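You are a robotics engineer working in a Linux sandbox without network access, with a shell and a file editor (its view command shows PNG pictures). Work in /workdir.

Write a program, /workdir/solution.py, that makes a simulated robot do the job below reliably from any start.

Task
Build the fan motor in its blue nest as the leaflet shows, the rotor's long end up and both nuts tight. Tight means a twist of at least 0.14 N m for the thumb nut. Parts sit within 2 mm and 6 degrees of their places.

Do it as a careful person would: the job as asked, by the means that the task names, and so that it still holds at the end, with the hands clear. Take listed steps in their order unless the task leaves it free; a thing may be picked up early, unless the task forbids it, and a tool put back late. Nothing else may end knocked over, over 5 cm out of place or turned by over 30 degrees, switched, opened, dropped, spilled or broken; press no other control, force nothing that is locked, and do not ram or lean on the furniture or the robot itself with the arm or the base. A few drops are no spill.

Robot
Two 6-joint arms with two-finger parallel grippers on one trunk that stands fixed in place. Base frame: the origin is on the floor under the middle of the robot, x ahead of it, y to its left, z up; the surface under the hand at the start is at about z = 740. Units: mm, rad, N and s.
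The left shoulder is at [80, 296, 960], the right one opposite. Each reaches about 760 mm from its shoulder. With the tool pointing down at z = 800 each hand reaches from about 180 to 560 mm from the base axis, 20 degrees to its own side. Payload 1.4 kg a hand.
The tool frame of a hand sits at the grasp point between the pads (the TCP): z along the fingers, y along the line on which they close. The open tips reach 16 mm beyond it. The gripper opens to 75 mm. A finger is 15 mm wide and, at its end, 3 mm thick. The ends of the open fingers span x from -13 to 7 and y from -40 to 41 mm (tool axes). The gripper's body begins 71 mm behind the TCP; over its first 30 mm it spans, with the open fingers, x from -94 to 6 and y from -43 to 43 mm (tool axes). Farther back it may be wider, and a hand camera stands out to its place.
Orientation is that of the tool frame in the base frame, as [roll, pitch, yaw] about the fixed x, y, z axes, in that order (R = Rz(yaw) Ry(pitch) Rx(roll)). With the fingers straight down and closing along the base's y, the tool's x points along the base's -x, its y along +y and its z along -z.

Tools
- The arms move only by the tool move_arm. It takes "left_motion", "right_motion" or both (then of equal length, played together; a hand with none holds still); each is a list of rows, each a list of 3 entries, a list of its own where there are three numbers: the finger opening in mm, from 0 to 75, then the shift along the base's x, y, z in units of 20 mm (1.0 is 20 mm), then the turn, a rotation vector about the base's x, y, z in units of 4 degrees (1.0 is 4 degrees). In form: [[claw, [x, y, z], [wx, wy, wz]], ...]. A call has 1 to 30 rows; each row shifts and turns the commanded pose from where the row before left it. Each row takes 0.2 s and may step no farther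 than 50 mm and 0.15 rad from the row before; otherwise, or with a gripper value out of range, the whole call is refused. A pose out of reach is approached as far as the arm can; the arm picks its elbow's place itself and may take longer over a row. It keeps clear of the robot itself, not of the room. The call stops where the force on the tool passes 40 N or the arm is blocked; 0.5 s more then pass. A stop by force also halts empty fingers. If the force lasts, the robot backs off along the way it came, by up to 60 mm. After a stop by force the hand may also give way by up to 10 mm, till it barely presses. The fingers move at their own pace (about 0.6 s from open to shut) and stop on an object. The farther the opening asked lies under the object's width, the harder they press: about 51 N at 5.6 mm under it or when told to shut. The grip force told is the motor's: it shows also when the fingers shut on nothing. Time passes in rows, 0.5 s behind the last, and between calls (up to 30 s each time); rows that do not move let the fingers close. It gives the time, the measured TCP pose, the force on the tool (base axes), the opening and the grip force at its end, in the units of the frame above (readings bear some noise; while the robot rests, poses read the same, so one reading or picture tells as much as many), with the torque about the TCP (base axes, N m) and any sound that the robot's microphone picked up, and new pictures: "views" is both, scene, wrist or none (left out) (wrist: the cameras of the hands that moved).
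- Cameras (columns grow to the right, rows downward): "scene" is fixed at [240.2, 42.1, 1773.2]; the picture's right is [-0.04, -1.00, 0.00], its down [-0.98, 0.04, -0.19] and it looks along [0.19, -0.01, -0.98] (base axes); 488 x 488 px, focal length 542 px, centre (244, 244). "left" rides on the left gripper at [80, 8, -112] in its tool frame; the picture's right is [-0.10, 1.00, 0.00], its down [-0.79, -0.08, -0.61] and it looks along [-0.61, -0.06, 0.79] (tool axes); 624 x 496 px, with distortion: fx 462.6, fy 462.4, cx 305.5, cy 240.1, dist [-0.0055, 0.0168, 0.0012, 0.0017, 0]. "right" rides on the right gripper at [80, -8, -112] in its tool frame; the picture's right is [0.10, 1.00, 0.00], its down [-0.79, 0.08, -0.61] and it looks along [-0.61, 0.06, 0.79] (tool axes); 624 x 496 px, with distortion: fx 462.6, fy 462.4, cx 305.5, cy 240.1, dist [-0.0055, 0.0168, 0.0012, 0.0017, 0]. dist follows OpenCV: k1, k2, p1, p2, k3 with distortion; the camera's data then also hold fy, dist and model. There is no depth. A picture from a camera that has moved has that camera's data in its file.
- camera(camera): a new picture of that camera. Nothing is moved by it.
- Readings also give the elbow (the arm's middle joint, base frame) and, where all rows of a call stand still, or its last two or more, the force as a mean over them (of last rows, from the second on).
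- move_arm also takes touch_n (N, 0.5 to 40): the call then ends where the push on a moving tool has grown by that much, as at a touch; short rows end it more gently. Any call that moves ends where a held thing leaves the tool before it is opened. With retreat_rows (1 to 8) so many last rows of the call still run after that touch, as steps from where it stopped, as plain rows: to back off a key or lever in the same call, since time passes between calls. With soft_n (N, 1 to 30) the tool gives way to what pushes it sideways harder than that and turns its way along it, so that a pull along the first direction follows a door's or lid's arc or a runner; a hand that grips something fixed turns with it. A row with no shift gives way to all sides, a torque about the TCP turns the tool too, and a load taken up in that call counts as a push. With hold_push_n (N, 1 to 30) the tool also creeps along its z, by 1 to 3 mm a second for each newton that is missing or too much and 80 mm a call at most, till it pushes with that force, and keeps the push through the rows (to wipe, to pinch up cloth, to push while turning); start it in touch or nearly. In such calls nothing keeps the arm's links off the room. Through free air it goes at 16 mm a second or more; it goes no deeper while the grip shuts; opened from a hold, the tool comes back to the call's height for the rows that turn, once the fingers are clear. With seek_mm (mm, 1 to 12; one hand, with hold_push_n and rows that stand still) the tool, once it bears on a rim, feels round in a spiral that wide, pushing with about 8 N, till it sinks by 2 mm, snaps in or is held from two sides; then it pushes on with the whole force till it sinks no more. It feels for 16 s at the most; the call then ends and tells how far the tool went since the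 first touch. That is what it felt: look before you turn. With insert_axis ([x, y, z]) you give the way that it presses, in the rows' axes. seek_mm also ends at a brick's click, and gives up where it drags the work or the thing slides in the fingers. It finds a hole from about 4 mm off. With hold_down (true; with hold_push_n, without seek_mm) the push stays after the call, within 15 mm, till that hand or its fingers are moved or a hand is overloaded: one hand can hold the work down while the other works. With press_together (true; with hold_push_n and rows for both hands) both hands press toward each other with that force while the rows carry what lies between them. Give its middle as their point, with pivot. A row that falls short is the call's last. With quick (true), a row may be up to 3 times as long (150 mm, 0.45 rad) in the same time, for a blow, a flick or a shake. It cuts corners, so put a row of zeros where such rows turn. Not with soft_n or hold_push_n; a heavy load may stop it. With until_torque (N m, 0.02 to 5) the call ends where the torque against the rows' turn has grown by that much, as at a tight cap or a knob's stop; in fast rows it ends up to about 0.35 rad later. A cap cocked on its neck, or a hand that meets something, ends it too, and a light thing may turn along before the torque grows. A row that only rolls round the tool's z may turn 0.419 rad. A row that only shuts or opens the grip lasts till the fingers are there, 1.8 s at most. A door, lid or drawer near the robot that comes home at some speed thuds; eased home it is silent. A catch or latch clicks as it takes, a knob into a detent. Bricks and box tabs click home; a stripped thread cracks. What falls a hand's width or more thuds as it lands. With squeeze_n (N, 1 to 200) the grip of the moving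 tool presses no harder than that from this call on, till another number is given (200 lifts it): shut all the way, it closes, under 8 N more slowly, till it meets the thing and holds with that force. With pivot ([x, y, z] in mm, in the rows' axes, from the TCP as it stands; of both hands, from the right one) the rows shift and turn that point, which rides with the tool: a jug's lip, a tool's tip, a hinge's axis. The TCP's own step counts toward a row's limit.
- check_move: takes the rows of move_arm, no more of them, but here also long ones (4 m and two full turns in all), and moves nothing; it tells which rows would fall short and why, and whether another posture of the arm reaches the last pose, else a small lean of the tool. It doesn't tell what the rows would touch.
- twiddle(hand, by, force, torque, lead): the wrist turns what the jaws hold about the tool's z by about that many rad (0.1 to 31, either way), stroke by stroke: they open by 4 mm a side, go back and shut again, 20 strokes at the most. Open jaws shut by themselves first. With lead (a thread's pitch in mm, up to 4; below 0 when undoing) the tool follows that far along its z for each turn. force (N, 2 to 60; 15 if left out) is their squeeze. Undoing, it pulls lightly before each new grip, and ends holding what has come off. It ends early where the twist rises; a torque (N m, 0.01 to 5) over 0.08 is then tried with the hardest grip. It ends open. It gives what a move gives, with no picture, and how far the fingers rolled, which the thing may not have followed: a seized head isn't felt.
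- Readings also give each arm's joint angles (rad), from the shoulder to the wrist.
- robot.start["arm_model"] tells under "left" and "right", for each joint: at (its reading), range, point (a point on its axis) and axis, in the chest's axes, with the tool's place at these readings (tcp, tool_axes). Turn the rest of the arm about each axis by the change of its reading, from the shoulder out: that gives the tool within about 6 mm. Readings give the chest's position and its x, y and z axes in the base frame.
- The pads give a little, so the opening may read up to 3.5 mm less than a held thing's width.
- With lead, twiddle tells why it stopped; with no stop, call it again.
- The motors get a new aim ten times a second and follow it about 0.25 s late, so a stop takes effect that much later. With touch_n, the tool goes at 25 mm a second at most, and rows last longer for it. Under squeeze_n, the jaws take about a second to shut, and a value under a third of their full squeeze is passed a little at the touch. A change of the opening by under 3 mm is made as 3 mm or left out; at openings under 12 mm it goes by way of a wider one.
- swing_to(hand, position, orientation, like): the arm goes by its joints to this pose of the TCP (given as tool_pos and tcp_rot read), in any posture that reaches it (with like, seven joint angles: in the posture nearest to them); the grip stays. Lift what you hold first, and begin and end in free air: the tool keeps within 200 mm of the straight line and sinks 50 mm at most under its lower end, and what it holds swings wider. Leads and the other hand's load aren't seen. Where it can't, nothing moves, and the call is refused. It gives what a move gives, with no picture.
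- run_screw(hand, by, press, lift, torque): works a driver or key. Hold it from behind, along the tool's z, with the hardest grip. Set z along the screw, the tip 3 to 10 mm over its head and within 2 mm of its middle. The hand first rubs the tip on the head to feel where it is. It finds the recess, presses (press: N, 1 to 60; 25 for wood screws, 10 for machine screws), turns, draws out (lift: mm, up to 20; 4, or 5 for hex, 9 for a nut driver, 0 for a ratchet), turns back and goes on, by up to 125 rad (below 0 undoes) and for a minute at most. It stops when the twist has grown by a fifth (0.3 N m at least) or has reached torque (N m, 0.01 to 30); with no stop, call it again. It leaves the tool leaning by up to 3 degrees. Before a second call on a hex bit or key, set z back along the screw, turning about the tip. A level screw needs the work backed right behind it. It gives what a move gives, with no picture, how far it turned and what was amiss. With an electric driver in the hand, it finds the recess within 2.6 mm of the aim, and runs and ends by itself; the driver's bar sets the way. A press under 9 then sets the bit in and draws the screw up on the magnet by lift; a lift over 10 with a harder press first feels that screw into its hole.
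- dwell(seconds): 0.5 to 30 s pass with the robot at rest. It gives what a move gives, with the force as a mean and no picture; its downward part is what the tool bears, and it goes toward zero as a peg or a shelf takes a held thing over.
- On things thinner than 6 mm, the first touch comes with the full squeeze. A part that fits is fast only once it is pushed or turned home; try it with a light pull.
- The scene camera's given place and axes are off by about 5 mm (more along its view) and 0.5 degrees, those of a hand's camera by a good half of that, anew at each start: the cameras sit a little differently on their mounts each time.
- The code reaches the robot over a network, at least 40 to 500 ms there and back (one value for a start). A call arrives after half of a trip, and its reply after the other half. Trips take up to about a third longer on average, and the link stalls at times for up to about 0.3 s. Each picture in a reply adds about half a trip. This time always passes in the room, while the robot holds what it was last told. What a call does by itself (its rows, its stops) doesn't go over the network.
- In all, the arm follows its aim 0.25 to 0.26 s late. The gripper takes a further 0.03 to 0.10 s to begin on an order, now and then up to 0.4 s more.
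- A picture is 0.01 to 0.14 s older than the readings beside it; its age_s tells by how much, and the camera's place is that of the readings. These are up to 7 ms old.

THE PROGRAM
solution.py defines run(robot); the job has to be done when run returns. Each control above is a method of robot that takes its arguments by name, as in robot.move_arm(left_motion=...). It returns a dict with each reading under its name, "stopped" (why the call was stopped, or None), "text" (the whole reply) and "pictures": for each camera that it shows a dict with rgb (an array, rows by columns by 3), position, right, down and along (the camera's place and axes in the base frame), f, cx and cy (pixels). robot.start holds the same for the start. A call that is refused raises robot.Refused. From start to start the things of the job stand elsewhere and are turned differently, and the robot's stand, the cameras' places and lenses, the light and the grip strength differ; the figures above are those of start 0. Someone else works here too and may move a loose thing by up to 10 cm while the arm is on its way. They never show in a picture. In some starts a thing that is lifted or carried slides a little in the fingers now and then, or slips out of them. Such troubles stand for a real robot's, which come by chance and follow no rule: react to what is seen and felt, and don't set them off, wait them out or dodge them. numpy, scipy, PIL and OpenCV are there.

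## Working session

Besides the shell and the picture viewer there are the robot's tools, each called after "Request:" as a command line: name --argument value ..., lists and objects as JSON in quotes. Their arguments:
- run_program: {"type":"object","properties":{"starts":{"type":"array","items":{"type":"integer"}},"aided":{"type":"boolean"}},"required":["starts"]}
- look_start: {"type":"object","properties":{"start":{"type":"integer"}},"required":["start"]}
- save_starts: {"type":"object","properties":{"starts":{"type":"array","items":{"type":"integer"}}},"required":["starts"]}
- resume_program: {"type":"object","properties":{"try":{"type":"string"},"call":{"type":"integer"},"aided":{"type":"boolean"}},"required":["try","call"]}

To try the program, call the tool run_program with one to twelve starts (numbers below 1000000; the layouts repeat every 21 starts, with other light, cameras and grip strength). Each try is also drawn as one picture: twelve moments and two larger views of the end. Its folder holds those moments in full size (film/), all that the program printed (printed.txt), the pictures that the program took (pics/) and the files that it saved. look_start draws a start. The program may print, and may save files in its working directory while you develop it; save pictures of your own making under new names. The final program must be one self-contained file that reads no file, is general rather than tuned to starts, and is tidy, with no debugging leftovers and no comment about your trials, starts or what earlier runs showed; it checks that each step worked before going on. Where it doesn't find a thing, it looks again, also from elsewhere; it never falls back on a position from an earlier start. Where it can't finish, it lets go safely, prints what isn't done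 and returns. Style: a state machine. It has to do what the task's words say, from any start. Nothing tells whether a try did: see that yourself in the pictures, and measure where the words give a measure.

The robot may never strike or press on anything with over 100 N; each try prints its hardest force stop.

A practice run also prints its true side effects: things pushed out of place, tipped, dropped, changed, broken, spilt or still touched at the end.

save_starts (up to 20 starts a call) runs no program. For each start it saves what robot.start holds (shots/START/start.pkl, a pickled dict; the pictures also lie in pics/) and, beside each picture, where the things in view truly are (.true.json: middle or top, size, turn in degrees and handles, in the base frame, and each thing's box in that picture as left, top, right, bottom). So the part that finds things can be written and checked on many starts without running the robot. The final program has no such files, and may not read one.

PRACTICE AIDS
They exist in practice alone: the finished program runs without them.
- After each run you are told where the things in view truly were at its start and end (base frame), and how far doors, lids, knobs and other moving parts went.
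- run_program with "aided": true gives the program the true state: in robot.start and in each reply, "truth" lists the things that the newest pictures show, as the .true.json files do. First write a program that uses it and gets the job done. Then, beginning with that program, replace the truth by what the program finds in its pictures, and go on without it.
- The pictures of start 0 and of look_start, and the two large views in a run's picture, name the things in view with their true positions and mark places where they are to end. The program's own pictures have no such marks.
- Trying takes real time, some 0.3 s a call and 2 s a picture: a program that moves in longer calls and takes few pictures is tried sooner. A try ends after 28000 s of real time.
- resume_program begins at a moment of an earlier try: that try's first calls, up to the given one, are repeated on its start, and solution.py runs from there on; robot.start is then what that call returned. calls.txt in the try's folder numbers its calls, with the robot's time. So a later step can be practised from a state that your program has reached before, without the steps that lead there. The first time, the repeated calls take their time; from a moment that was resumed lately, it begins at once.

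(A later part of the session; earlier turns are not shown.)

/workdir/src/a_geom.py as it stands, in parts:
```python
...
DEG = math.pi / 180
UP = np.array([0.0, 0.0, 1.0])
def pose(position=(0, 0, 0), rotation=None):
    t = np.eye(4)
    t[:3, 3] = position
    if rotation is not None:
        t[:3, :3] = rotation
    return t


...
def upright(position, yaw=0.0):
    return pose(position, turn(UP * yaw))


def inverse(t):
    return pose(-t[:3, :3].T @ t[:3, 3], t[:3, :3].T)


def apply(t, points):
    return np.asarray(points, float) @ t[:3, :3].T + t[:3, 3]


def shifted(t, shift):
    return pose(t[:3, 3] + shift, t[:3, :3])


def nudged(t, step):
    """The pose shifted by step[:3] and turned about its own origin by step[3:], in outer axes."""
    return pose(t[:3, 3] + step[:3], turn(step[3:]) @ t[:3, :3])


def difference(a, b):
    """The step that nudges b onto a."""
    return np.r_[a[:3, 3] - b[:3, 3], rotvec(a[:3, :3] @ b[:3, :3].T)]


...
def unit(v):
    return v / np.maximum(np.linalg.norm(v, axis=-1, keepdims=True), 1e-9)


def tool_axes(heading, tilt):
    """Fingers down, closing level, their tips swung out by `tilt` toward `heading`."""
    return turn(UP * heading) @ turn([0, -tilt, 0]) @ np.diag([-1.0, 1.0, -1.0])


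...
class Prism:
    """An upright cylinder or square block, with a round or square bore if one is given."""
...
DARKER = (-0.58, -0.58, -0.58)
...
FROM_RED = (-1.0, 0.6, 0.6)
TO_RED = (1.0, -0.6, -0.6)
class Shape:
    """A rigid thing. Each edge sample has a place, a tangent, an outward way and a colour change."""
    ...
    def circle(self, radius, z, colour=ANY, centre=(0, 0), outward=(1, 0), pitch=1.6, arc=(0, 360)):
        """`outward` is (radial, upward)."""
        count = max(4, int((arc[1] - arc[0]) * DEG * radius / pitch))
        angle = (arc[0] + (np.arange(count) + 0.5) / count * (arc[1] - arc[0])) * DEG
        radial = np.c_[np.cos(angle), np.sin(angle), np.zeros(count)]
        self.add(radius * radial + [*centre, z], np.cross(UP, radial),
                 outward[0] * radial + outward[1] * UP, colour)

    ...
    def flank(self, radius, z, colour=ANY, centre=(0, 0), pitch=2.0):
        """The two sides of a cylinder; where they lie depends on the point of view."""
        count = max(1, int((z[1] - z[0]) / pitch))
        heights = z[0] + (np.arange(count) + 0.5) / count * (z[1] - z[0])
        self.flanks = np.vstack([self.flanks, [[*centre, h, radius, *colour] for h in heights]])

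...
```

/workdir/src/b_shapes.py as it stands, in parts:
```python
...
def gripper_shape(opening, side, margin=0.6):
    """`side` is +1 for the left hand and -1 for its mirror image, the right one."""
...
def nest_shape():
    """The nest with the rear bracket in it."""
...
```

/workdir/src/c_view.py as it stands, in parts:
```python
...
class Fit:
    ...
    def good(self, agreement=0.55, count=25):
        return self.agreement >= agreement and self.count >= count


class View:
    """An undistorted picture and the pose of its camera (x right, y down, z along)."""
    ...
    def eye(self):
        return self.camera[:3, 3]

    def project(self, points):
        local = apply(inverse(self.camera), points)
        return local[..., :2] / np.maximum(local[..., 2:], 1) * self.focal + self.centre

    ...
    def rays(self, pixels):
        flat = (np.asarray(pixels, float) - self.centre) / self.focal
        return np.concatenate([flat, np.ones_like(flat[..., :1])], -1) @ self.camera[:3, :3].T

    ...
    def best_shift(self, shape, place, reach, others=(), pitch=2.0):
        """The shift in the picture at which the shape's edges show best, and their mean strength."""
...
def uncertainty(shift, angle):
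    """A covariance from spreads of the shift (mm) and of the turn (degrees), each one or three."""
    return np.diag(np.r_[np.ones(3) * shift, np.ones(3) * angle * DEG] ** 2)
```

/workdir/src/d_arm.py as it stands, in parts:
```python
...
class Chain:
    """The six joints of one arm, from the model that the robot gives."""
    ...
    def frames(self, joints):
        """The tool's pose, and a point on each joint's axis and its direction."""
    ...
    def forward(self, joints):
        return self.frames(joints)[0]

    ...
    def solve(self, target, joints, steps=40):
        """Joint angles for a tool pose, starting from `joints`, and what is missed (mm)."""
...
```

```bash
cd /workdir && cat dev.py base0.py exp1.py an9.py build.py
```

```text
import pickle, json, sys, glob, os
for f in sorted(glob.glob('/workdir/src/[a-y]_*.py')): exec(compile(open(f).read(),f,'exec'))
np.set_printoptions(precision=2,suppress=True,linewidth=200)
def load_pic(path):
    d=json.load(open(path[:-4]+'.json')); d['rgb']=cv2.imread(path)[:,:,::-1]; return d
def draw(view,bodies,others=(),box=None,sc=3,gam=0.8,flip=True):
    im=(255*(view.rgb/255)**gam).astype(np.uint8)[:,:,::-1]
    pts=[]
    for i,(s,p) in enumerate(bodies):
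        l,n,c=view.edges(s,p,[b for j,b in enumerate(bodies) if j!=i]+list(others))
        if len(l)==0: continue
        px=view.project(apply(p,l)); o,w=view.match(px,n,c,0.8); pts.append(np.c_[px,w])
    pts=np.vstack(pts) if pts else np.zeros((0,3))
    if box is None:
        box=[*np.maximum(pts[:,:2].min(0)-15,0).astype(int),*np.minimum(pts[:,:2].max(0)+15,view.size).astype(int)] if len(pts) else [0,0,*view.size]
    x0,y0,x1,y1=box
    c=cv2.resize(im[y0:y1,x0:x1],None,fx=sc,fy=sc,interpolation=cv2.INTER_CUBIC)
    for u,v,w in pts:
        cv2.circle(c,(int(((u-x0+.5)*sc-.5)*16),int(((v-y0+.5)*sc-.5)*16)),int(16*(1.0 if sc>2 else 0.7)),(0,255,255) if w>0.25 else (0,0,255),-1,cv2.LINE_AA,4)
    return c[::-1,::-1].copy() if flip else c
def sheet(ims,out,W=1800):
    rows=[];cur=[];w=0
    for i in ims:
        if w+i.shape[1]>W and cur: rows.append(cur);cur=[];w=0
        cur.append(i);w+=i.shape[1]+2
    rows.append(cur);R=[]
    for r in rows:
        H=max(i.shape[0] for i in r);R.append(np.hstack([np.pad(i,((0,H-i.shape[0]+2),(0,2),(0,0))) for i in r]))
    W=max(r.shape[1] for r in R)
    cv2.imwrite(out,np.vstack([np.pad(r,((0,0),(0,W-r.shape[1]),(0,0))) for r in R]))
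def dims_fit(make,D,free,data,spreads=(2,1.5,1,1,0.8,0.8),prior=0.7,verbose=True):
    """data: list of [view,place,cov,prior_place,others]; joint fit of dimensions and poses"""
    D=dict(D);D0=dict(D)
    for sp in spreads:
        S=make(D);n=len(free);H=np.eye(n)/prior**2*0.05;g=np.zeros(n);back=[]
        Sd=[make({**D,k:D[k]+1e-3}) for k in free]
        for d in data:
            v,place,cov,pp,oth=d
            eye=apply(inverse(place),v.eye);rows=S.edges(eye)
            l,nr,c=v.edges(S,place,oth)
            idx=[np.argmin(np.abs(rows[:,:3]-x).sum(1)) for x in l]
            P=apply(place,l);px=v.project(P);o,w=v.match(px,nr,c,sp)
            pull=np.stack([((v.project(P+0.01*a)-px)*nr).sum(1)/0.01 for a in np.eye(3)],1)
            Jp=np.hstack([pull,np.cross(P-place[:3,3],pull)])
            Jd=[]
            for s2 in Sd:
                r2=s2.edges(eye)
                Jd.append((((r2[idx,:3]-l)/1e-3@place[:3,:3].T)*pull).sum(1) if len(r2)==len(rows) else np.zeros(len(l)))
            Jd=np.array(Jd).T;K=np.linalg.inv(cov)
            A=Jp.T@(Jp*w[:,None])+K;B=Jp.T@(Jd*w[:,None]);b=Jp.T@(w*o)+K@difference(pp,place)
            Ai=np.linalg.inv(A);H+=Jd.T@(Jd*w[:,None])-B.T@Ai@B;g+=Jd.T@(w*o)-B.T@Ai@b;back.append((Ai,B,b))
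        x=np.linalg.solve(H,g)
        for k,dx in zip(free,x):D[k]+=dx
        for d,(Ai,B,b) in zip(data,back): d[1]=nudged(d[1],Ai@(b-B@x))
    if verbose:
        sd=np.sqrt(np.diag(np.linalg.inv(H)))*0.5
        print('  '.join(f'{k}={D[k]:.2f}({s:.2f})' for k,s in zip(free,sd)))
    return D
def read_tool(r,h): return pose(r[h+'_tool_pos'],Rotation.from_euler('xyz',r[h+'_tcp_rot']).as_matrix())
def finger_cal(r,h):
    v=View(r['pictures'][h]);cam=inverse(read_tool(r,h))@v.camera;v.camera=cam
    S=gripper_shape(r[h+'_opening'],1 if h=='left' else -1);S.solids=[];p=np.eye(4);best=None
    for dz in (-4,0,4):
        p0=shifted(p,v.camera[:3,2]*dz);sh,sc=v.best_shift(S,p0,30)
        if best is None or sc>best[0]: best=(sc,shifted(p0,(v.rays(v.centre+sh)-v.rays(v.centre))*130))
    ft=v.fit(S,p,uncertainty(3,.25),start=best[1],spreads=(6,4,4,3,2,1.5,1,.8))
    return inverse(ft.place)@cam,ft
D6=np.array([1,1,1,1/DEG,1/DEG,1/DEG])
import numpy as np, pickle, sys, os
from scipy.spatial.transform import Rotation as Rot
np.set_printoptions(precision=2,suppress=True,linewidth=200)
def tool(yaw,tilt,roll=0):
    return Rot.from_euler('z',yaw,degrees=True).as_matrix()@Rot.from_euler('x',roll,degrees=True).as_matrix()@Rot.from_euler('y',-tilt,degrees=True).as_matrix()@np.diag([-1.,1,-1])
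class Arm:
    def __init__(s,m,chest,axes):
        A=np.array(axes).T; c=np.array(chest)
        k=[i for i in range(7) if np.linalg.norm(m['axis'][i])>0.5]
        s.k=k
        s.at=np.array(m['at'])[k]; s.rng=np.array(m['range'])[k]
        s.pt=np.array(m['point'])[k]@A.T+c; s.ax=np.array(m['axis'])[k]@A.T
        s.ax/=np.linalg.norm(s.ax,axis=1)[:,None]
        s.p0=A@np.array(m['tcp'])+c; s.R0=Rot.from_matrix(A@np.array(m['tool_axes']).T).as_matrix()
    def fk(s,q,full=False):
        R=np.eye(3);t=np.zeros(3);P=[];X=[]
        for i in range(6):
            P.append(R@s.pt[i]+t);X.append(R@s.ax[i])
            Ri=Rot.from_rotvec(s.ax[i]*(q[i]-s.at[i])).as_matrix()
            t=t+R@(s.pt[i]-Ri@s.pt[i]);R=R@Ri
        if full: return R@s.p0+t,R@s.R0,np.array(P),np.array(X)
        return R@s.p0+t,R@s.R0
    def ik(s,p,R,q=None,n=100):
        q=s.at.copy() if q is None else q.copy()
        for it in range(n):
            pp,RR,P,X=s.fk(q,True)
            e=np.r_[p-pp,200*Rot.from_matrix(R@RR.T).as_rotvec()]
            if np.linalg.norm(e)<0.02: break
            J=np.vstack([np.cross(X,pp-P).T,200*X.T])
            dq=np.linalg.solve(J.T@J+25*np.eye(6),J.T@e)
            dq*=min(1,0.3/np.abs(dq).max())
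            q=np.clip(q+dq,s.rng[:,0],s.rng[:,1])
        return q,np.linalg.norm(e)
class H:
    def __init__(s,robot,h):
        s.robot=robot;s.h=h;s.r=robot.start;s.open=75;s.log=[]
        s.arm=Arm(s.r['arm_model'][h],s.r['chest position'],s.r['chest axes']) if 'arm_model' in s.r else None
        s.cp,s.cR=s.pose()
    def pose(s): return np.array(s.r[s.h+'_tool_pos']),Rot.from_euler('xyz',s.r[s.h+'_tcp_rot']).as_matrix()
    def go(s,p=None,R=None,op=None,step=30,n=None,hold=0,views=None,**kw):
        p=s.cp if p is None else np.array(p,float);R=s.cR if R is None else R
        if op is not None:s.open=op
        d=p-s.cp;w=Rot.from_matrix(R@s.cR.T).as_rotvec()
        n=n or max(1,int(np.ceil(max(np.linalg.norm(d)/step,np.linalg.norm(w)/0.12))))
        rows=[[s.open,(d/n/20).tolist(),(np.degrees(w)/n/4).tolist()]]*n+[[s.open,[0,0,0],[0,0,0]]]*hold
        if views: kw['views']=views
        s.r=s.robot.move_arm(**{s.h+'_motion':rows},**kw)
        s.cp,s.cR=p,R
        if s.r['stopped']:
            print('STOP',s.r['stopped'])
            if 'measured one' in s.r['text']: s.cp,s.cR=s.pose()
        s.log.append(dict(s.r,cp=s.cp,cR=s.cR,hand=s.h))
        return s.r
    def err(s):
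        p,R=s.pose();return np.r_[p-s.cp,np.degrees(Rot.from_matrix(R@s.cR.T).as_rotvec())]
    def show(s,t=''):
        print(t,'t',s.r['time_s'],'p',s.pose()[0],'err',s.err(),'F',s.r[s.h+'_ft_force'],'T',s.r[s.h+'_torque'],'op',s.r[s.h+'_opening'],s.r[s.h+'_finger_force'])

import pickle,time
np.set_printoptions(precision=1,suppress=True,linewidth=200)
def read_tool(r,h): return pose(r[h+'_tool_pos'],Rotation.from_euler('xyz',r[h+'_tcp_rot']).as_matrix())
class A:
    def __init__(s,robot,h):
        s.robot=robot;s.h=h;s.r=robot.start;s.ch=Chain(s.r,h);s.cmd=read_tool(s.r,h);s.log=[]
    def q(s): return s.ch.solve(read_tool(s.r,s.h),np.array(s.r[s.h+'_joint angles'])[s.ch.used])[0]
    def play(s,poses,tag=None,**kw):
        rows=[]
        for T in poses:
            d=difference(T,s.cmd);n=max(1,int(np.ceil(max(np.linalg.norm(d[:3])/40,np.linalg.norm(d[3:])/.13))))
            rows+=[[75,(d[:3]/n/20).tolist(),(d[3:]/n/DEG/4).tolist()]]*n;s.cmd=T
        s.r=s.robot.move_arm(**{s.h+'_motion':rows},**kw)
        if s.r['stopped']: print(s.r['stopped'])
        s.log.append(dict(s.r,cmd=s.cmd,tag=tag))
    def playq(s,qs,**kw): s.play([s.ch.forward(q) for q in qs],**kw)
def run(robot):
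    L=A(robot,'left');R=A(robot,'right');rng=np.random.default_rng(0)
    R.play([pose([300,-400,980],tool_axes(0,0))])
    N=np.array([535,40,740.]);T0=pose(N+[-10,5,105],tool_axes(-.5,.45))
    L.play([shifted(T0,[-30,15,80]),T0]);q0=L.ch.solve(T0,L.q())[0];print(q0*1e3)
    F=np.array([6,14,14,11,10,9])*1e-3
    t0=time.time()
    for name in 'ABDC':
        E=[];bias=np.zeros(6)
        for k in range(6):
            T=shifted(T0,rng.uniform(-3,3,3));qs=L.ch.solve(T,q0)[0];es=[]
            for it in range(4):
                qc=qs-bias
                if name=='A': L.playq([qc])
                if name=='B': L.playq([qc+F*a*np.array([1,1,-1,1,1,1])*(-1)**i for i,a in enumerate([2.2,2,1.8,1.6,1.4,1.2,1,.8,.6,.3,0])])
                if name=='D': L.playq([qc+F*a*np.array([1,1,-1,1,1,1])*(-1)**(i//2) for i,a in enumerate([1.8,1.8,1.5,1.5,1.2,1.2,1,1,.8,.8,.6,.6,.4,.4,0])])
                if name=='C':
                    b=F*np.array([3,-3,3,-3,3,3]);L.playq([qc+b,qc+b,qc+b/2,qc])
                e=L.q()-qs;bias+=e*(1 if it==0 and k==0 else .7);es.append(difference(read_tool(L.r,'left'),T)[:3])
            E.append(es)
        E=np.array(E);print(name,'bias',bias*1e3);print(np.sqrt((E[1:]**2).mean(0)))
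    print('real',time.time()-t0);t0=time.time()
    L.log=[]
    L.playq([q0],views='wrist',tag='s')
    for j,st in ((0,.003),(4,.006)):
        q=q0.copy()
        for sg in [1]*5+[-1]*10+[1]*5:
            q[j]+=sg*st;L.playq([q],views='wrist',tag=j)
    print('real',time.time()-t0)
    pickle.dump((robot.start,L.log),open('log.pkl','wb'))
exec(open('dev.py').read())
from scipy.optimize import least_squares
C,D=pickle.load(open('tmp/cal2.pkl','rb'))
groups={}
for c in C: groups.setdefault((c['run'],c['h']),[]).append(c)
def grav(ch,q):
    T,P,A=ch.frames(q)
    coms=[(1.2,(P[1]+P[2])/2,1),(1.0,(P[2]+P[3])/2,2),(0.45,P[3],3),(0.4,P[4],4),(0.75,apply(T,[-43,0,-95]),5)]
    tau=np.zeros(6)
    for m,c,last in coms:
        for j in range(last+1): tau[j]+=np.cross(c-P[j],[0,0,-9.81e-3*m])@A[j]
    return tau
for (run,h),G in groups.items():
    ch=Chain(G[0]['st'],h)
    # given camera relative to read pose and joints
    a=np.array([difference(inverse(c['T'])@c['given'],inverse(G[0]['T'])@G[0]['given']) for c in G])
    b=np.array([difference(ch.forward(np.array(c['r'][h+'_joint angles'])[ch.used]),c['T']) for c in G])
    print(run,h,'noise cam-vs-tool',a.std(0)*D6,'fk-vs-tool',b.mean(0)*D6,b.std(0)*D6)
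    M0=np.mean([inverse(c['T'])@c['given'] for c in G],0);M0[:3,:3]=Rotation.from_matrix(M0[:3,:3]).as_matrix()
    for c in G:
        q0=np.array(c['r'][h+'_joint angles'])[ch.used]
        c['q']=ch.solve(c['given']@inverse(M0),q0)[0]; c['tau']=grav(ch,c['q'])
        c['qc']=ch.solve(pose(c['r']['cp'],c['r']['cR']),q0)[0]; c['ch']=ch
def model(c,x,use):
    dq=x[:6].copy()
    if 'g' in use: dq+=x[6:12]*c['tau']
    if 'b' in use: dq+=x[12:18]*np.tanh((c['q']-c['qc'])/0.005)
    T=c['ch'].forward(c['q']+dq)
    if 't' in use: T=T@nudged(np.eye(4),x[18:24])
    if 'B' in use: T=nudged(pose(c['ch'].points[0]),x[24:30])@pose(-c['ch'].points[0])@T
    return T
pri=np.r_[np.ones(6)*.04,np.ones(6)*.01,np.ones(6)*.01,np.ones(3)*3,np.ones(3)*.02,np.ones(3)*5,np.ones(3)*.02]
def true(c,scale=1):
    m=c['camnest'].copy();m[:3,3]=(m[:3,3]-[0,0,30])*scale+[0,0,30]
    return upright(c['N'])@m@inverse(c['mount'])
if __name__=='__main__':
  for use in ['','g','t','B','gb','gt','gbt','gbtB']:
    R=[];X=[]
    for k,G in groups.items():
        def res(x): return np.r_[np.concatenate([difference(true(c),model(c,x,use))*[3,3,3,600,600,600] for c in G]),x/pri]
        r=least_squares(res,np.zeros(30),x_scale=pri);R.append((r.fun[:-30].reshape(-1,6)/[3,3,3,600,600,600]*D6));X.append(r.x)
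    print(use,np.vstack(R).std(0))
    if use in('g','gbt'):
        for k,x in zip(groups,X): print(k,x[:6]/DEG,x[6:12]*1e3,x[12:18]*1e3,x[18:24]*D6)
import sys,glob
# build.py [extra file]: joins the sources into solution.py
fs=sorted(glob.glob('/workdir/src/[a-y]_*.py'))+(sys.argv[1:] or ['/workdir/src/z_main.py'])
open('/workdir/solution.py','w').write(''.join(open(f).read() for f in fs))
```

```bash
cd /workdir && ls runs/003_start0/pics | head -80 && cat tile.py && python tile.py tmp/t.png 3 1 1 runs/003_start0/pics/016_*.png runs/003_start0/pics/023_*.png runs/003_start0/pics/025_*.png runs/003_start0/pics/033_*.png runs/003_start0/pics/031_*.png runs/003_start0/pics/035_*.png
```

```text
000_left.json
000_left.png
000_right.json
000_right.png
000_scene.json
000_scene.png
002_right.json
002_right.png
004_left.json
004_left.png
006_left.json
006_left.png
010_left.json
010_left.png
012_left.json
012_left.png
016_left.json
016_left.png
018_left.json
018_left.png
021_left.json
021_left.png
023_left.json
023_left.png
025_left.json
025_left.png
028_left.json
028_left.png
031_right.json
031_right.png
033_right.json
033_right.png
035_right.json
035_right.png
import sys,cv2,numpy as np
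# tile.py out cols scale rot files...
out,cols,sc,rot=sys.argv[1],int(sys.argv[2]),float(sys.argv[3]),int(sys.argv[4])
ims=[]
for f in sys.argv[5:]:
    im=cv2.imread(f)
    if rot and 'scene' not in f: im=im[::-1,::-1]
    im=cv2.resize(im,(int(624*sc),int(496*sc)),interpolation=cv2.INTER_CUBIC if sc>1 else cv2.INTER_AREA).copy()
    cv2.putText(im,f.split('/')[-1][:-4],(4,14),0,0.5,(0,255,255),1)
    ims.append(im)
while len(ims)%cols: ims.append(np.zeros_like(ims[0]))
cv2.imwrite(out,np.vstack([np.hstack(ims[i:i+cols]) for i in range(0,len(ims),cols)]))
```

View /workdir/tmp/t.png

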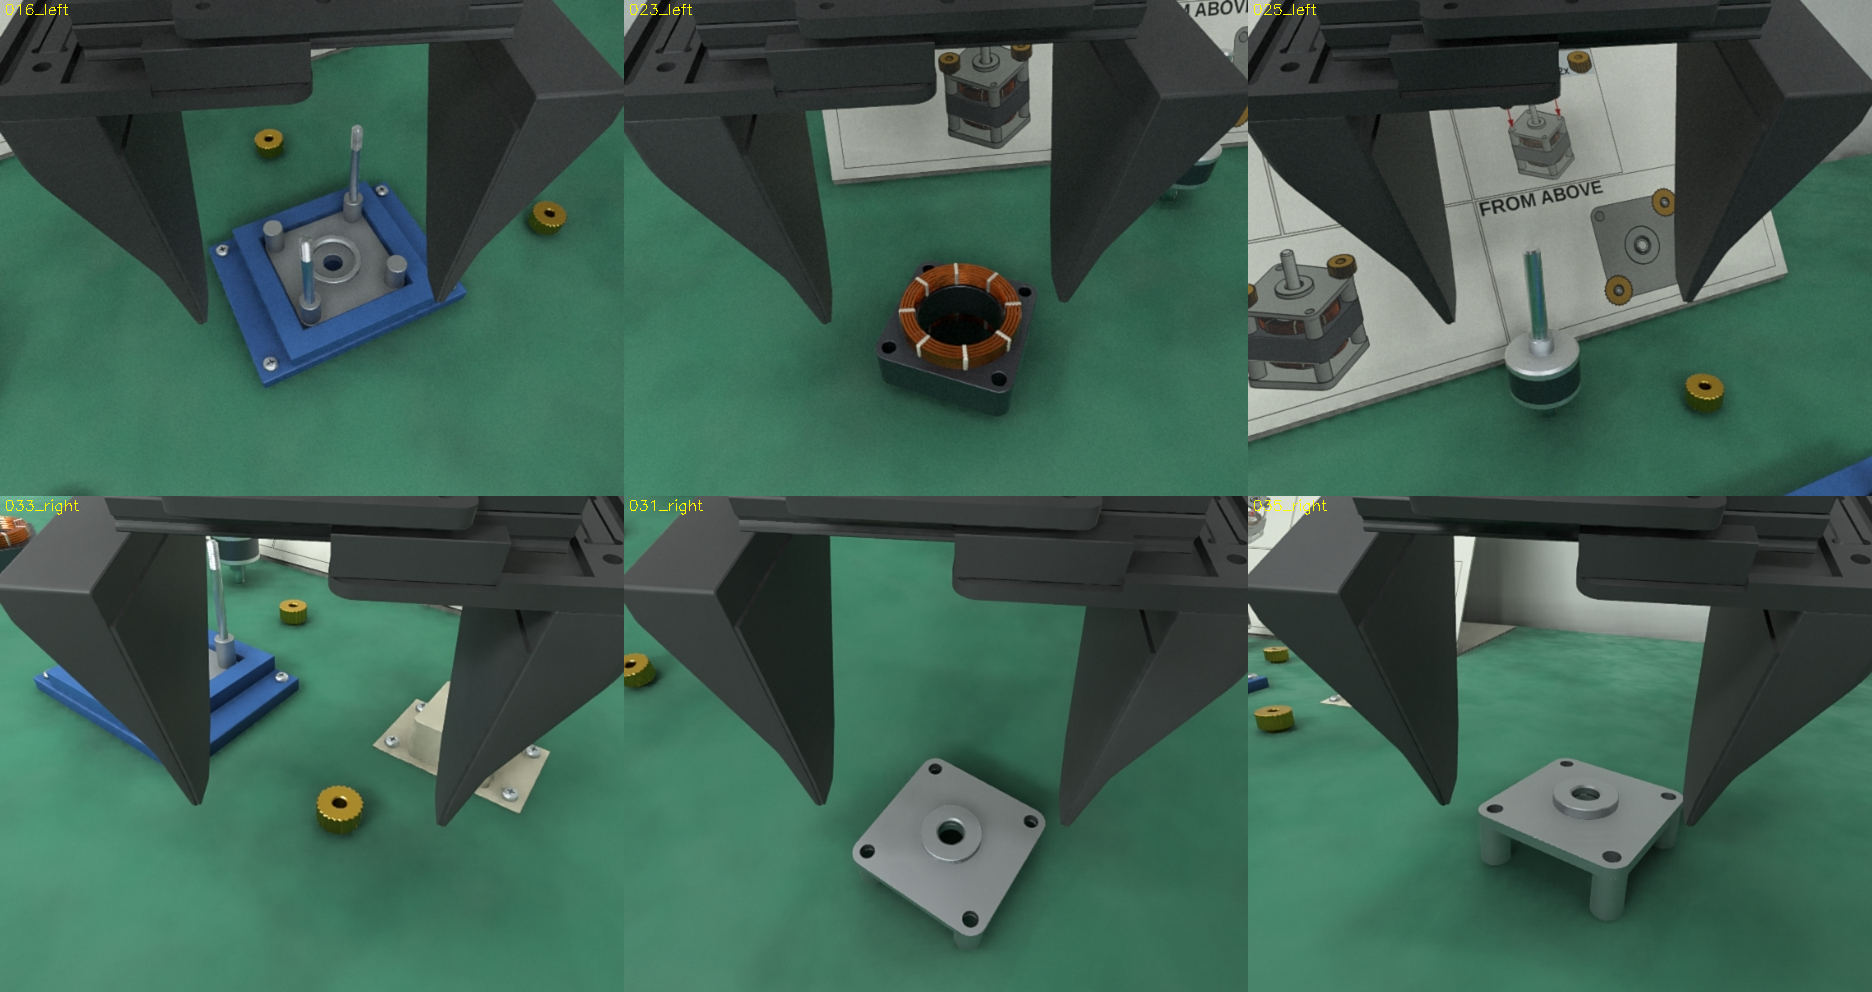

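View /workdir/start0/pics/000_scene.png

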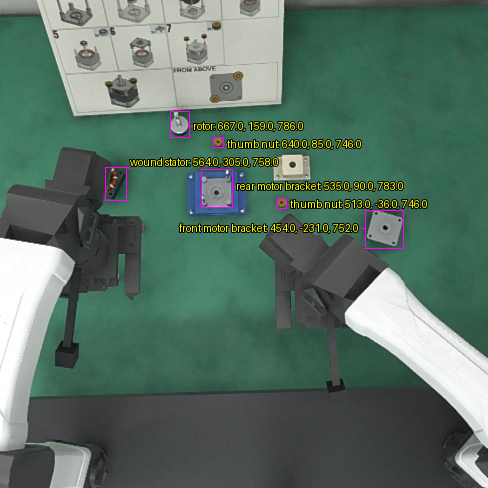

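```bash
cd /workdir && cat runs/006_start2/calls.txt | head -8; python - <<'E'
import pickle
st,log=pickle.load(open('runs/006_start2/log.pkl','rb'))
r=log[3]
print({k:v for k,v in r.items() if k not in('pictures',)})
print({k:v for k,v in r['pictures']['left'].items() if k!='rgb'})
print(st.keys())
E
cat shots/0/pics/000_scene.true.json | head -c 1500
```

```text
1 2.1 s move_arm
2 5.9 s move_arm
3 7.0 s move_arm
4 8.0 s move_arm
5 9.0 s move_arm
6 10.1 s move_arm
7 11.1 s move_arm
8 12.3 s move_arm
{'stopped': None, 'text': "time_s: 239.8\nleft_tool_pos: [521.8, 42.3, 849.7]\nleft_tcp_rot: [-3.14, 0.452, 2.637]\nleft_ft_force: [0.3, 0.2, 0.2]\nleft_torque: [0.04, 0.08, -0.05]\nleft_opening: 74.9\nleft_finger_force: 0.1\nleft_joint angles: [0.51, 0.84, 0.0, 1.178, 0.674, 1.571, 0.003]\nleft_elbow: [248.9, 195.1, 1136.1]\nright_tool_pos: [300.2, -396.3, 976.4]\nright_tcp_rot: [-3.133, 0.003, 3.136]\nright_ft_force: [-1.0, -0.2, -0.8]\nright_torque: [-0.04, -0.02, -0.03]\nright_opening: 74.9\nright_finger_force: 0.1\nright_joint angles: [-0.323, 0.099, 0.0, 1.733, 1.302, 1.578, -0.318]\nright_elbow: [103.9, -315.1, 1223.0]\nleft joints allow a turn about the tool's z of: [2.094, -2.094]\nchest position: [0.0, 0.0, 960.0]\nchest axes: [[1.0, 0.0, 0.0], [0.0, 1.0, 0.0], [0.0, 0.0, 1.0]]", 'time_s': 239.8, 'left_tool_pos': [521.8, 42.3, 849.7], 'left_tcp_rot': [-3.14, 0.452, 2.637], 'left_ft_force': [0.3, 0.2, 0.2], 'left_torque': [0.04, 0.08, -0.05], 'left_opening': 74.9, 'left_finger_force': 0.1, 'left_joint angles': [0.51, 0.84, 0.0, 1.178, 0.674, 1.571, 0.003], 'left_elbow': [248.9, 195.1, 1136.1], 'right_tool_pos': [300.2, -396.3, 976.4], 'right_tcp_rot': [-3.133, 0.003, 3.136], 'right_ft_force': [-1.0, -0.2, -0.8], 'right_torque': [-0.04, -0.02, -0.03], 'right_opening':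 74.9, 'right_finger_force': 0.1, 'right_joint angles': [-0.323, 0.099, 0.0, 1.733, 1.302, 1.578, -0.318], 'right_elbow': [103.9, -315.1, 1223.0], "left joints allow a turn about the tool's z of": [2.094, -2.094], 'chest position': [0.0, 0.0, 960.0], 'chest axes': [[1.0, 0.0, 0.0], [0.0, 1.0, 0.0], [0.0, 0.0, 1.0]], 'cmd': array([[-7.86299432e-01,  4.87304250e-01,  3.79825976e-01,
         5.22686302e+02],
       [ 4.38791688e-01,  8.73232253e-01, -2.11960576e-01,
         4.08259266e+01],
       [-4.34965582e-01,  1.06648347e-09, -9.00447079e-01,
         8.44999998e+02],
       [ 0.00000000e+00,  0.00000000e+00,  0.00000000e+00,
         1.00000000e+00]]), 'tag': 0}
{'position': array([419.6, 108. , 913.9]), 'right': array([0.5586, 0.8285, 0.0388]), 'down': array([ 0.3502, -0.278 ,  0.8945]), 'along': array([ 0.7518, -0.4861, -0.4454]), 'f': 462.6, 'cx': 305.5, 'cy': 240.1, 'fy': 462.4, 'dist': array([-0.0055,  0.0168,  0.0012,  0.0017,  0.    ]), 'model': 'radial', 'age_s': 0.03}
dict_keys(['stopped', 'text', 'time_s', 'left_tool_pos', 'left_tcp_rot', 'left_ft_force', 'left_torque', 'left_opening', 'left_finger_force', 'left_joint angles', 'left_elbow', 'right_tool_pos', 'right_tcp_rot', 'right_ft_force', 'right_torque', 'right_opening', 'right_finger_force', 'right_joint angles', 'right_elbow', 'chest position', 'chest axes', 'pictures', 'arm_model'])
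{"time_s": 0.0, "things": [{"name": "ball bearing", "centre": [375.0, 290.0, 743.0], "size": [22.0, 22.0, 7.0], "yaw": 59.0, "tilt": 0, "foot_top_z": [740.0, 747.0]}, {"name": "ball bearing", "centre": [471.0, 242.0, 743.0], "size": [22.0, 22.0, 7.0], "yaw": 153.0, "tilt": 0, "foot_top_z": [740.0, 747.0]}, {"name": "wound stator", "centre": [564.0, 305.0, 758.0], "size": [58.0, 58.0, 36.0], "yaw": -24.0, "tilt": 0, "foot_top_z": [740.0, 776.0], "box": [105, 167, 126, 200]}, {"name": "rotor", "centre": [667.0, 159.0, 786.0], "size": [35.0, 35.0, 93.0], "yaw": -28.0, "tilt": 0, "foot_top_z": [740.0, 833.0], "box": [170, 111, 189, 137]}, {"name": "front motor bracket", "centre": [454.0, -231.0, 752.0], "size": [58.0, 58.0, 24.0], "yaw": 71.0, "tilt": 0, "foot_top_z": [740.0, 764.0], "box": [365, 210, 403, 248]}, {"name": "thumb nut", "centre": [640.0, 85.0, 746.0], "size": [18.0, 18.0, 12.0], "yaw": -143.0, "tilt": 0, "foot_top_z": [740.0, 752.0], "box": [213, 137, 223, 147]}, {"name": "thumb nut", "centre": [513.0, -36.0, 746.0], "size": [18.0, 18.0, 12.0], "yaw": 20.0, "tilt": 0, "foot_top_z": [740.0, 752.0], "box": [277, 198, 286, 208]}, {"name": "rear motor bracket", "centre": [535.0, 90.0, 783.0], "size": [58.0, 58.0, 70.0], "yaw": -90.0, "tilt": 0, "foot_top_z": [748.0, 818.0], "box": [201, 169, 232, 207]}]}
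```

```bash
cd /workdir && cat an8.py; cat an7.py | head -60
```

```text
__name__='x';exec(open('an7.py').read().split('S=make(D)')[0])
from scipy.optimize import least_squares
C=pickle.load(open('tmp/cal.pkl','rb'))
data=[]
for c in C:
    v=View(c['r']['pictures'][c['h']]);v.camera=c['T']@c['mount']
    data.append([v,c['place'],uncertainty(30,10),upright(c['N']),[(gripper_shape(75,1 if c['h']=='left' else -1),c['T'])]])
D=dims_fit(make,D,[k for k in D if k not in('pp','sr','pz','pl')],data,spreads=(1,.8,.8))
S=make(D)
for c,d in zip(C,data):
    ft=d[0].fit(S,d[1],uncertainty(30,10),d[4],spreads=(.8,.7))
    c['camnest']=inverse(ft.place)@d[0].camera;c['info']=ft.information
    c['chain']=Chain(c['st'],c['h']); c['r']={k:v for k,v in c['r'].items() if k!='pictures'};c['st']={k:v for k,v in c['st'].items() if k!='pictures'}
    del c['chain']
pickle.dump((C,D),open('tmp/cal2.pkl','wb'))
__name__='x';exec(open('an3.py').read())
D=dict(bx=42.5,by=56.5,bz=8,wo=41.05,wz=17.3,wi=29.95,pl=29,plz=14,plz2=14,hr=5,ro=14.4,ri=11.6,rz=17.3,pp=23,pr=5,pz=30,sr=2.2,tr=2.5,tz=66.1,ur=1.5,b0=1.4)
_m=make
def make(D):
    s=_m(D); m=s.samples[:,2]==0; s.samples[m,2]=D['b0']; return s
S=make(D);out=[]
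for run,N in [('005_start0',(535,90,740)),('005_start2',(535,40,740)),('005_start4',(535,-10,740))]:
    st,L,R=pickle.load(open(f'runs/{run}/log.pkl','rb'))
    for h,log in (('left',L),('right',R)):
        P=[r for r in log if r.get('pictures')]
        cals=[finger_cal(r,h) for r in [st]+P[:3]+P[5:8]]
        print(run,h,'cal spread',np.array([difference(inverse(c[0]),inverse(cals[0][0])) for c in cals]).std(0)*D6,[round(c[1].agreement,2) for c in cals])
        mount=cals[0][0]
        for r in P[6:18]:
            v=View(r['pictures'][h]);p=upright(N);T=read_tool(r,h);given=v.camera;v.camera=T@mount
            G=[(gripper_shape(75,1 if h=='left' else -1),T)]
            sh,sc=v.best_shift(S,p,66,pitch=3)
            r0=v.rays(v.project(p[:3,3]+[0,0,10]));r1=v.rays(v.project(p[:3,3]+[0,0,10])+sh)
            s0=shifted(p,(unit(r1)-unit(r0))*np.linalg.norm(p[:3,3]-v.eye))
            ft=v.fit(S,p,uncertainty(15,4),G,start=s0,spreads=(8,6,6,4,4,3,2,1.5,1,.8,.8))
            true=p@inverse(ft.place)@T
            print(round(sc,2),round(ft.agreement,2),ft.count,'err',difference(true,T)*D6,'q',np.array(r[h+'_joint angles'])[[0,1,3,4,5,6]])
            out.append(dict(run=run,h=h,r=r,st=st,N=N,place=ft.place,mount=mount,T=T,given=given,agree=ft.agreement))
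pickle.dump(out,open('tmp/cal.pkl','wb'))
```

```bash
cd /workdir && cat > src/e_hand.py <<'E'


# ---------------------------------------------------------------------------------------------
# A hand: where it truly is, and how to take it somewhere
# ---------------------------------------------------------------------------------------------

OPEN = 75.0
FRICTION = np.array([4.0, 13.0, 9.0, 8.0, 8.0, 7.0]) * 1e-3  # how far each joint trails its aim (rad)
PLAY = np.array([3.0, 0.5, 0.5, 1.0, 2.0, 1.0]) * 1e-3  # half the backlash of each joint (rad)
STIFFNESS = np.array([80.0, 80.0, 80.0, 10.0, 10.0, 10.0])  # N m per rad
LINK_MASSES = (1.2, 1.0, 0.45, 0.4, 0.75)

# The errors that each hand learns from its pictures.
OFFSETS, SAG, SLACK, TOOL, MOUNTING, LOCAL, SUBJECT = (slice(i, i + 6) for i in range(0, 42, 6))
ERROR_SPREAD = np.r_[[0.04] * 6, [0.002, 0.005, 0.005, 0.01, 0.01, 0.01], [0.4] * 6, [1.5] * 3, [0.01] * 3,
                     [10.0] * 3, [0.02] * 3, [0.5] * 3, [0.002] * 3, [0.0] * 6]


def lever(arm):
    """Turns a nudge about one point into the same nudge about a point `arm` further."""
    matrix = np.eye(6)
    matrix[:3, 3:] = np.cross(arm, np.eye(3))
    return matrix


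class Hand:
    """Poses are true ones, in the frame that the nest fixes; `joints` are the motors' readings."""

    def __init__(self, robot, name):
        self.robot = robot
        self.name = name
        self.side = 1 if name == "left" else -1
        self.chain = Chain(robot.start, name)
        self.errors = np.zeros(len(ERROR_SPREAD))
        self.doubt = np.diag(ERROR_SPREAD ** 2)
        self.subject = None
        self.load = 0.0
        self.slack = np.zeros(6)
        self.droop = np.zeros(6)
        self.claw = OPEN
        self.joints = np.array(robot.start[name + "_joint angles"])[self.chain.used]
        self.take(robot.start)
        self.command = self.read
        self.aim = self.joints
        self.mount = inverse(self.read) @ View(robot.start["pictures"][name]).camera

    # ----- readings

    def take(self, reply):
        self.reply = reply
        self.read = pose(reply[self.name + "_tool_pos"],
                         Rotation.from_euler("xyz", reply[self.name + "_tcp_rot"]).as_matrix())
        self.opening = reply[self.name + "_opening"]
        self.pass_through(self.chain.solve(self.read, np.array(reply[self.name + "_joint angles"])[self.chain.used])[0])

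    def pass_through(self, joints):
        """Follows the backlash, and lets the local error fade with the way gone."""
        self.slack = np.clip(self.slack + (joints - self.joints) / PLAY, -1, 1)
        way = np.linalg.norm(joints - self.joints)
        self.joints = joints
        kept = math.exp(-way / 0.6)
        self.errors[LOCAL] *= kept
        self.doubt[LOCAL] *= kept
        self.doubt[:, LOCAL] *= kept
        self.doubt[LOCAL, LOCAL] += np.diag(ERROR_SPREAD[LOCAL] ** 2) * (1 - kept ** 2 + 0.03)

    def model(self, joints):
        """The true pose at these readings, and how it depends on the errors."""
        tool, points, axes = self.chain.frames(joints)
        centres = [points[1:3].mean(0), points[2:4].mean(0), points[3], points[4], apply(tool, [-43, 0, -95]), tool[:3, 3]]
        torque = np.zeros(6)
        for link, (mass, centre) in enumerate(zip((*LINK_MASSES, self.load), centres)):
            torque[:link + 2] += (np.cross(centre - points, -9.81e-3 * mass * UP) * axes).sum(1)[:link + 2]
        slack = -PLAY * self.slack
        e = self.errors
        true_joints = joints + e[OFFSETS] + e[SAG] * torque + (1 + e[SLACK]) * slack
        shoulder = self.chain.points[0]
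        place = nudged(pose(shoulder), e[MOUNTING]) @ pose(-shoulder) @ self.chain.forward(true_joints)
        place = nudged(place @ nudged(np.eye(4), e[TOOL]), e[LOCAL])
        jacobian = self.chain.jacobian(true_joints)
        return place, np.hstack([jacobian, jacobian * torque, jacobian * slack, np.kron(np.eye(2), place[:3, :3]),
                                 lever(place[:3, 3] - shoulder), np.eye(6), np.zeros((6, 6))])

    @property
    def place(self):
        return self.model(self.joints)[0]

    def joints_for(self, target, joints=None):
        """The readings at which the tool is at `target`, and what is missed (mm)."""
        joints = self.joints if joints is None else joints
        for _ in range(3):
            joints, miss = self.chain.solve(self.chain.forward(joints) @ inverse(self.model(joints)[0]) @ target, joints)
        return joints, miss

    def body(self, opening=None):
        return gripper_shape(self.opening if opening is None else opening, self.side), self.place

    # ----- pictures

    def view(self):
        """A picture from this hand's camera, at the pose that the camera is believed to have."""
        if self.name not in (self.reply.get("pictures") or {}):
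            self.reply = {**self.reply, "pictures": self.robot.camera(camera=self.name)["pictures"]}
        view = View(self.reply["pictures"][self.name])
        view.camera = self.place @ self.mount
        return view

    def find_mount(self):
        """Measures how the camera sits, from the outline of the fingers."""
        view = self.view()
        view.camera = self.mount
        fingers = gripper_shape(self.opening, self.side)
        fingers.solids = []
        tries = []
        for depth in (-4, 0, 4):
            start = pose(view.camera[:3, 2] * depth)
            shift, score = view.best_shift(fingers, start, 30)
            tries.append((score, shifted(start, (view.rays(view.centre + shift) - view.rays(view.centre)) * 130)))
        fit = view.fit(fingers, np.eye(4), uncertainty(3, 0.25), start=max(tries, key=lambda t: t[0])[1],
                       spreads=(6, 4, 4, 3, 2, 1.5, 1, 0.8))
        if fit.good(0.75):
            self.mount = inverse(fit.place) @ self.mount
        return fit.good(0.75)

    def attend(self, place, covariance):
        """Makes a loose thing the subject, whose pose is then learnt along with the hand's errors."""
        self.subject = place
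        self.errors[SUBJECT] = 0
        self.doubt[SUBJECT] = self.doubt[:, SUBJECT] = 0
        self.doubt[SUBJECT, SUBJECT] = covariance

    def sight(self, place, loose):
        """How the apparent pose of a thing at `place` depends on the errors."""
        tool, slopes = self.model(self.joints)
        slopes = -lever(place[:3, 3] - tool[:3, 3]) @ slopes
        slopes[:, SUBJECT] = np.eye(6) * loose
        return slopes

    def measure(self, view, shape, place=None, others=(), start=None, **options):
        """Fits a fixed thing at `place`, or else the subject."""
        loose = place is None
        place = self.subject if loose else place
        slopes = self.sight(place, loose)
        covariance = slopes @ self.doubt @ slopes.T
        fit = view.fit(shape, place, covariance, [self.body(), *others], start, **options)
        fit.slopes, fit.covariance, fit.step = slopes, covariance, difference(fit.place, place)
        return fit

    def learn(self, fit, view=None):
        shared = self.doubt @ fit.slopes.T
        self.errors += shared @ np.linalg.solve(fit.covariance, fit.step)
        self.doubt -= shared @ np.linalg.solve(np.eye(6) + fit.information @ fit.covariance, fit.information) @ shared.T
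        self.doubt = (self.doubt + self.doubt.T) / 2
        if self.subject is not None:
            self.subject = nudged(self.subject, self.errors[SUBJECT])
            self.errors[SUBJECT] = 0
        if view is not None:
            view.camera = self.place @ self.mount

    # ----- moves

    def play(self, aims, claws=None, look=False, **options):
        """One row for each set of joint aims. Returns why the robot stopped, or None."""
        claws = [self.claw] * len(aims) if claws is None else claws
        for first in range(0, len(aims), 30):
            rows = []
            for aim, claw in zip(aims[first:first + 30], claws[first:first + 30]):
                command = self.chain.forward(aim)
                step = difference(command, self.command)
                rows.append([float(claw), (step[:3] / 20).tolist(), (step[3:] / (4 * DEG)).tolist()])
                self.command, self.aim, self.claw = command, aim, claw
            if look and first + 30 >= len(aims):
                options["views"] = "wrist"
            reply = self.robot.move_arm(**{self.name + "_motion": rows}, **options)
            self.take(reply)
            if "the measured one" in reply["text"]:
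                self.command, self.aim = self.read, self.joints
            if reply["stopped"]:
                return reply["stopped"]
        return None

    def rows_through(self, aims, pace):
        """Joint aims for rows of at most `pace` mm that pass through `aims`, easing in and out."""
        aims = np.array([self.aim, *aims])
        fine = np.vstack([np.linspace(a, b, 2 + int(np.abs(b - a).max() / 0.05))[:-1] for a, b in zip(aims, aims[1:])]
                         + [aims[-1:]])
        poses = [self.chain.forward(joints) for joints in fine]
        steps = np.array([difference(b, a) for a, b in zip(poses, poses[1:])])
        way = np.r_[0, np.cumsum(np.maximum(np.linalg.norm(steps[:, :3], axis=1),
                                            np.linalg.norm(steps[:, 3:], axis=1) * 300) + 1e-9)]
        count = math.ceil(way[-1] / pace) + (way[-1] > pace / 2)
        speeds = np.minimum(1, np.minimum(np.arange(count) + 1, count - np.arange(count)) / 2)
        marks = np.cumsum(speeds) / speeds.sum() * way[-1]
        return list(np.array([np.interp(marks, way, column) for column in fine.T]).T)

    def go_joints(self, route, pace=40, claw=None, **options):
        """Follows a list of joint readings, aiming beyond the last one by what friction will keep back."""
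        route = [self.joints, *route]
        way = route[-1] - route[-2]
        lead = FRICTION * np.clip(way / 0.002, -1, 1)
        aims = self.rows_through([joints - self.droop for joints in route[1:-1]] + [route[-1] - self.droop + lead], pace)
        for joints in route[1:-1]:
            self.pass_through(joints)
        self.claw = self.claw if claw is None else claw
        stopped = self.play(aims, **options)
        if not stopped:
            self.droop += np.where(np.abs(way) > 0.01, 0.6, 0.0) * (self.joints - route[-1])
        return stopped

    def line(self, targets):
        """Joint readings along straight lines through the given poses."""
        route, place, joints = [], self.place, self.joints
        for target in targets:
            step = difference(target, place)
            count = 1 + int(max(np.linalg.norm(step[:3]) / 25, np.linalg.norm(step[3:]) / 0.15))
            for i in range(count):
                joints, _ = self.joints_for(nudged(place, step * (i + 1) / count), joints)
                route.append(joints)
            place = target
        return route

    def go(self, *targets, **options):
        return self.go_joints(self.line(targets), **options)

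    def grip(self, claw, **options):
        self.claw = claw
        return self.play([self.aim], **options)
E
cat > parts_dev.py <<'E'
DB=dict(r=11,h=7,so=9.2,si=6.2,b=4.3)
def bearing_make(D):
    s=Shape([Prism(D['r'],(0,D['h']),bore=D['b'])])
    s.circle(D['r'],D['h'],pitch=1.3);s.circle(D['r'],D.get('z0',0),outward=(.3,-1),pitch=1.3);s.flank(D['r'],(1,6),pitch=1)
    s.circle(D['so'],D['h']+.05,FROM_RED,pitch=1.3);s.circle(D['si'],D['h']+.05,TO_RED,pitch=1.3);s.circle(D['b'],D['h']+.05,DARKER,outward=(-1,0),pitch=1.3)
    return s
E
cat > devrun.py <<'E'

# ---- development harness
import pickle,time,os
np.set_printoptions(precision=2,suppress=True,linewidth=200)
D6=np.array([1,1,1,1/DEG,1/DEG,1/DEG])
def truth(robot_or_reply,name):
    r=robot_or_reply
    return [t for t in r['truth'] if t['name']==name]
def tplace(t): return upright([*t['centre'][:2],t['foot_top_z'][0]],t['yaw']*DEG)
def first_nest(hand,N,S):
    v=hand.view();G=[hand.body()]
    sh,sc=v.best_shift(S,N,66,pitch=3)
    c=N[:3,3]+[0,0,10]
    s0=shifted(N,(unit(v.rays(v.project(c)+sh))-unit(v.rays(v.project(c))))*np.linalg.norm(c-v.eye))
    ft=hand.measure(v,S,N,start=s0,spreads=(8,6,6,4,4,3,2,1.5,1,.8,.8))
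    return v,ft
def reach_tilt(hand,p,extra=0):
    d=np.asarray(p)[:2]-hand.chain.points[0][:2];r=np.linalg.norm(d)
    return math.atan2(d[1],d[0]),max(10,(r-460)/4.2+extra)*DEG
def calibrate(hand,N,S,verbose=True):
    hd,tl=reach_tilt(hand,N[:3,3])
    for k,(dh,dt,back,up) in enumerate([(0,0,10,125),(.5,.15,15,110),(-.5,.15,15,110),(0,-.25,70,130),(0,.3,10,100),(0,0,0,105)]):
        R=tool_axes(hd+dh,tl+dt);u=np.array([math.cos(hd+dh),math.sin(hd+dh),0])
        T=pose(N[:3,3]-u*(back+ (up-100)*1.0+30)+UP*up,R)
        hand.go(T,look=True)
        if k<2: v,ft=first_nest(hand,N,S)
        else: v=hand.view();ft=hand.measure(v,S,N,spreads=(6,4,3,2,1.5,1,.8,.8))
        if verbose: print('cal',hand.name,round(ft.agreement,2),ft.count,ft.step*D6,'miss',difference(hand.place,T)[:3])
        if ft.good(): hand.learn(ft,v)
E
cat > exp2.py <<'E'
def run(robot):
    L=Hand(robot,'left');R=Hand(robot,'right')
    print(L.find_mount(),R.find_mount())
    tr=robot.start['truth']
    N=upright([*truth(robot.start,'rear motor bracket')[0]['centre'][:2],740]);S=nest_shape()
    R.go(pose([300,-400,980],tool_axes(0,0)))
    calibrate(L,N,S)
    shots=[]
    def tour(hand,t):
        p=tplace(t)[:3,3];hd,tl=reach_tilt(hand,p);h=t['size'][2]
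        hand.go(shifted(hand.place,UP*(900-hand.place[2,3])))
        for k,(dh,tilt,back,up) in enumerate([(0,max(tl-.2,0),25,45),(.5,max(tl,.4),12,25),(-.5,max(tl,.4),12,25),(0,max(tl,.8),35,15),(0,max(tl-.1,.15),0,22)]):
            u=np.array([math.cos(hd+dh),math.sin(hd+dh),0])
            T=pose(p-u*back+UP*(h+up+(12 if h<15 else 0)),tool_axes(hd+dh,tilt))
            hand.go(*([pose([*T[:2,3],900],T[:3,:3])] if k==0 else []),T,look=True)
            shots.append(dict(name=t['name'],t=t,pic=hand.reply['pictures'][hand.name],tool=hand.place,mount=hand.mount,side=hand.side,op=hand.opening,miss=difference(hand.place,T)))
        print(t['name'],np.array([s['miss'][:3] for s in shots[-5:]]).round(1).tolist(),hand.droop*1e3)
    for t in tr:
        if t['name'] in('ball bearing','wound stator','rotor'): tour(L,t)
    L.go(shifted(L.place,UP*60),pose([300,400,980],tool_axes(0,0)))
    calibrate(R,N,S)
    for t in tr:
        if t['name'] in('front motor bracket','thumb nut') and t['centre'][0]<600: tour(R,t)
    pickle.dump(shots,open('shots.pkl','wb'))
E
python build.py devrun.py exp2.py && python -c "import solution"
```

```text
(no output)
```

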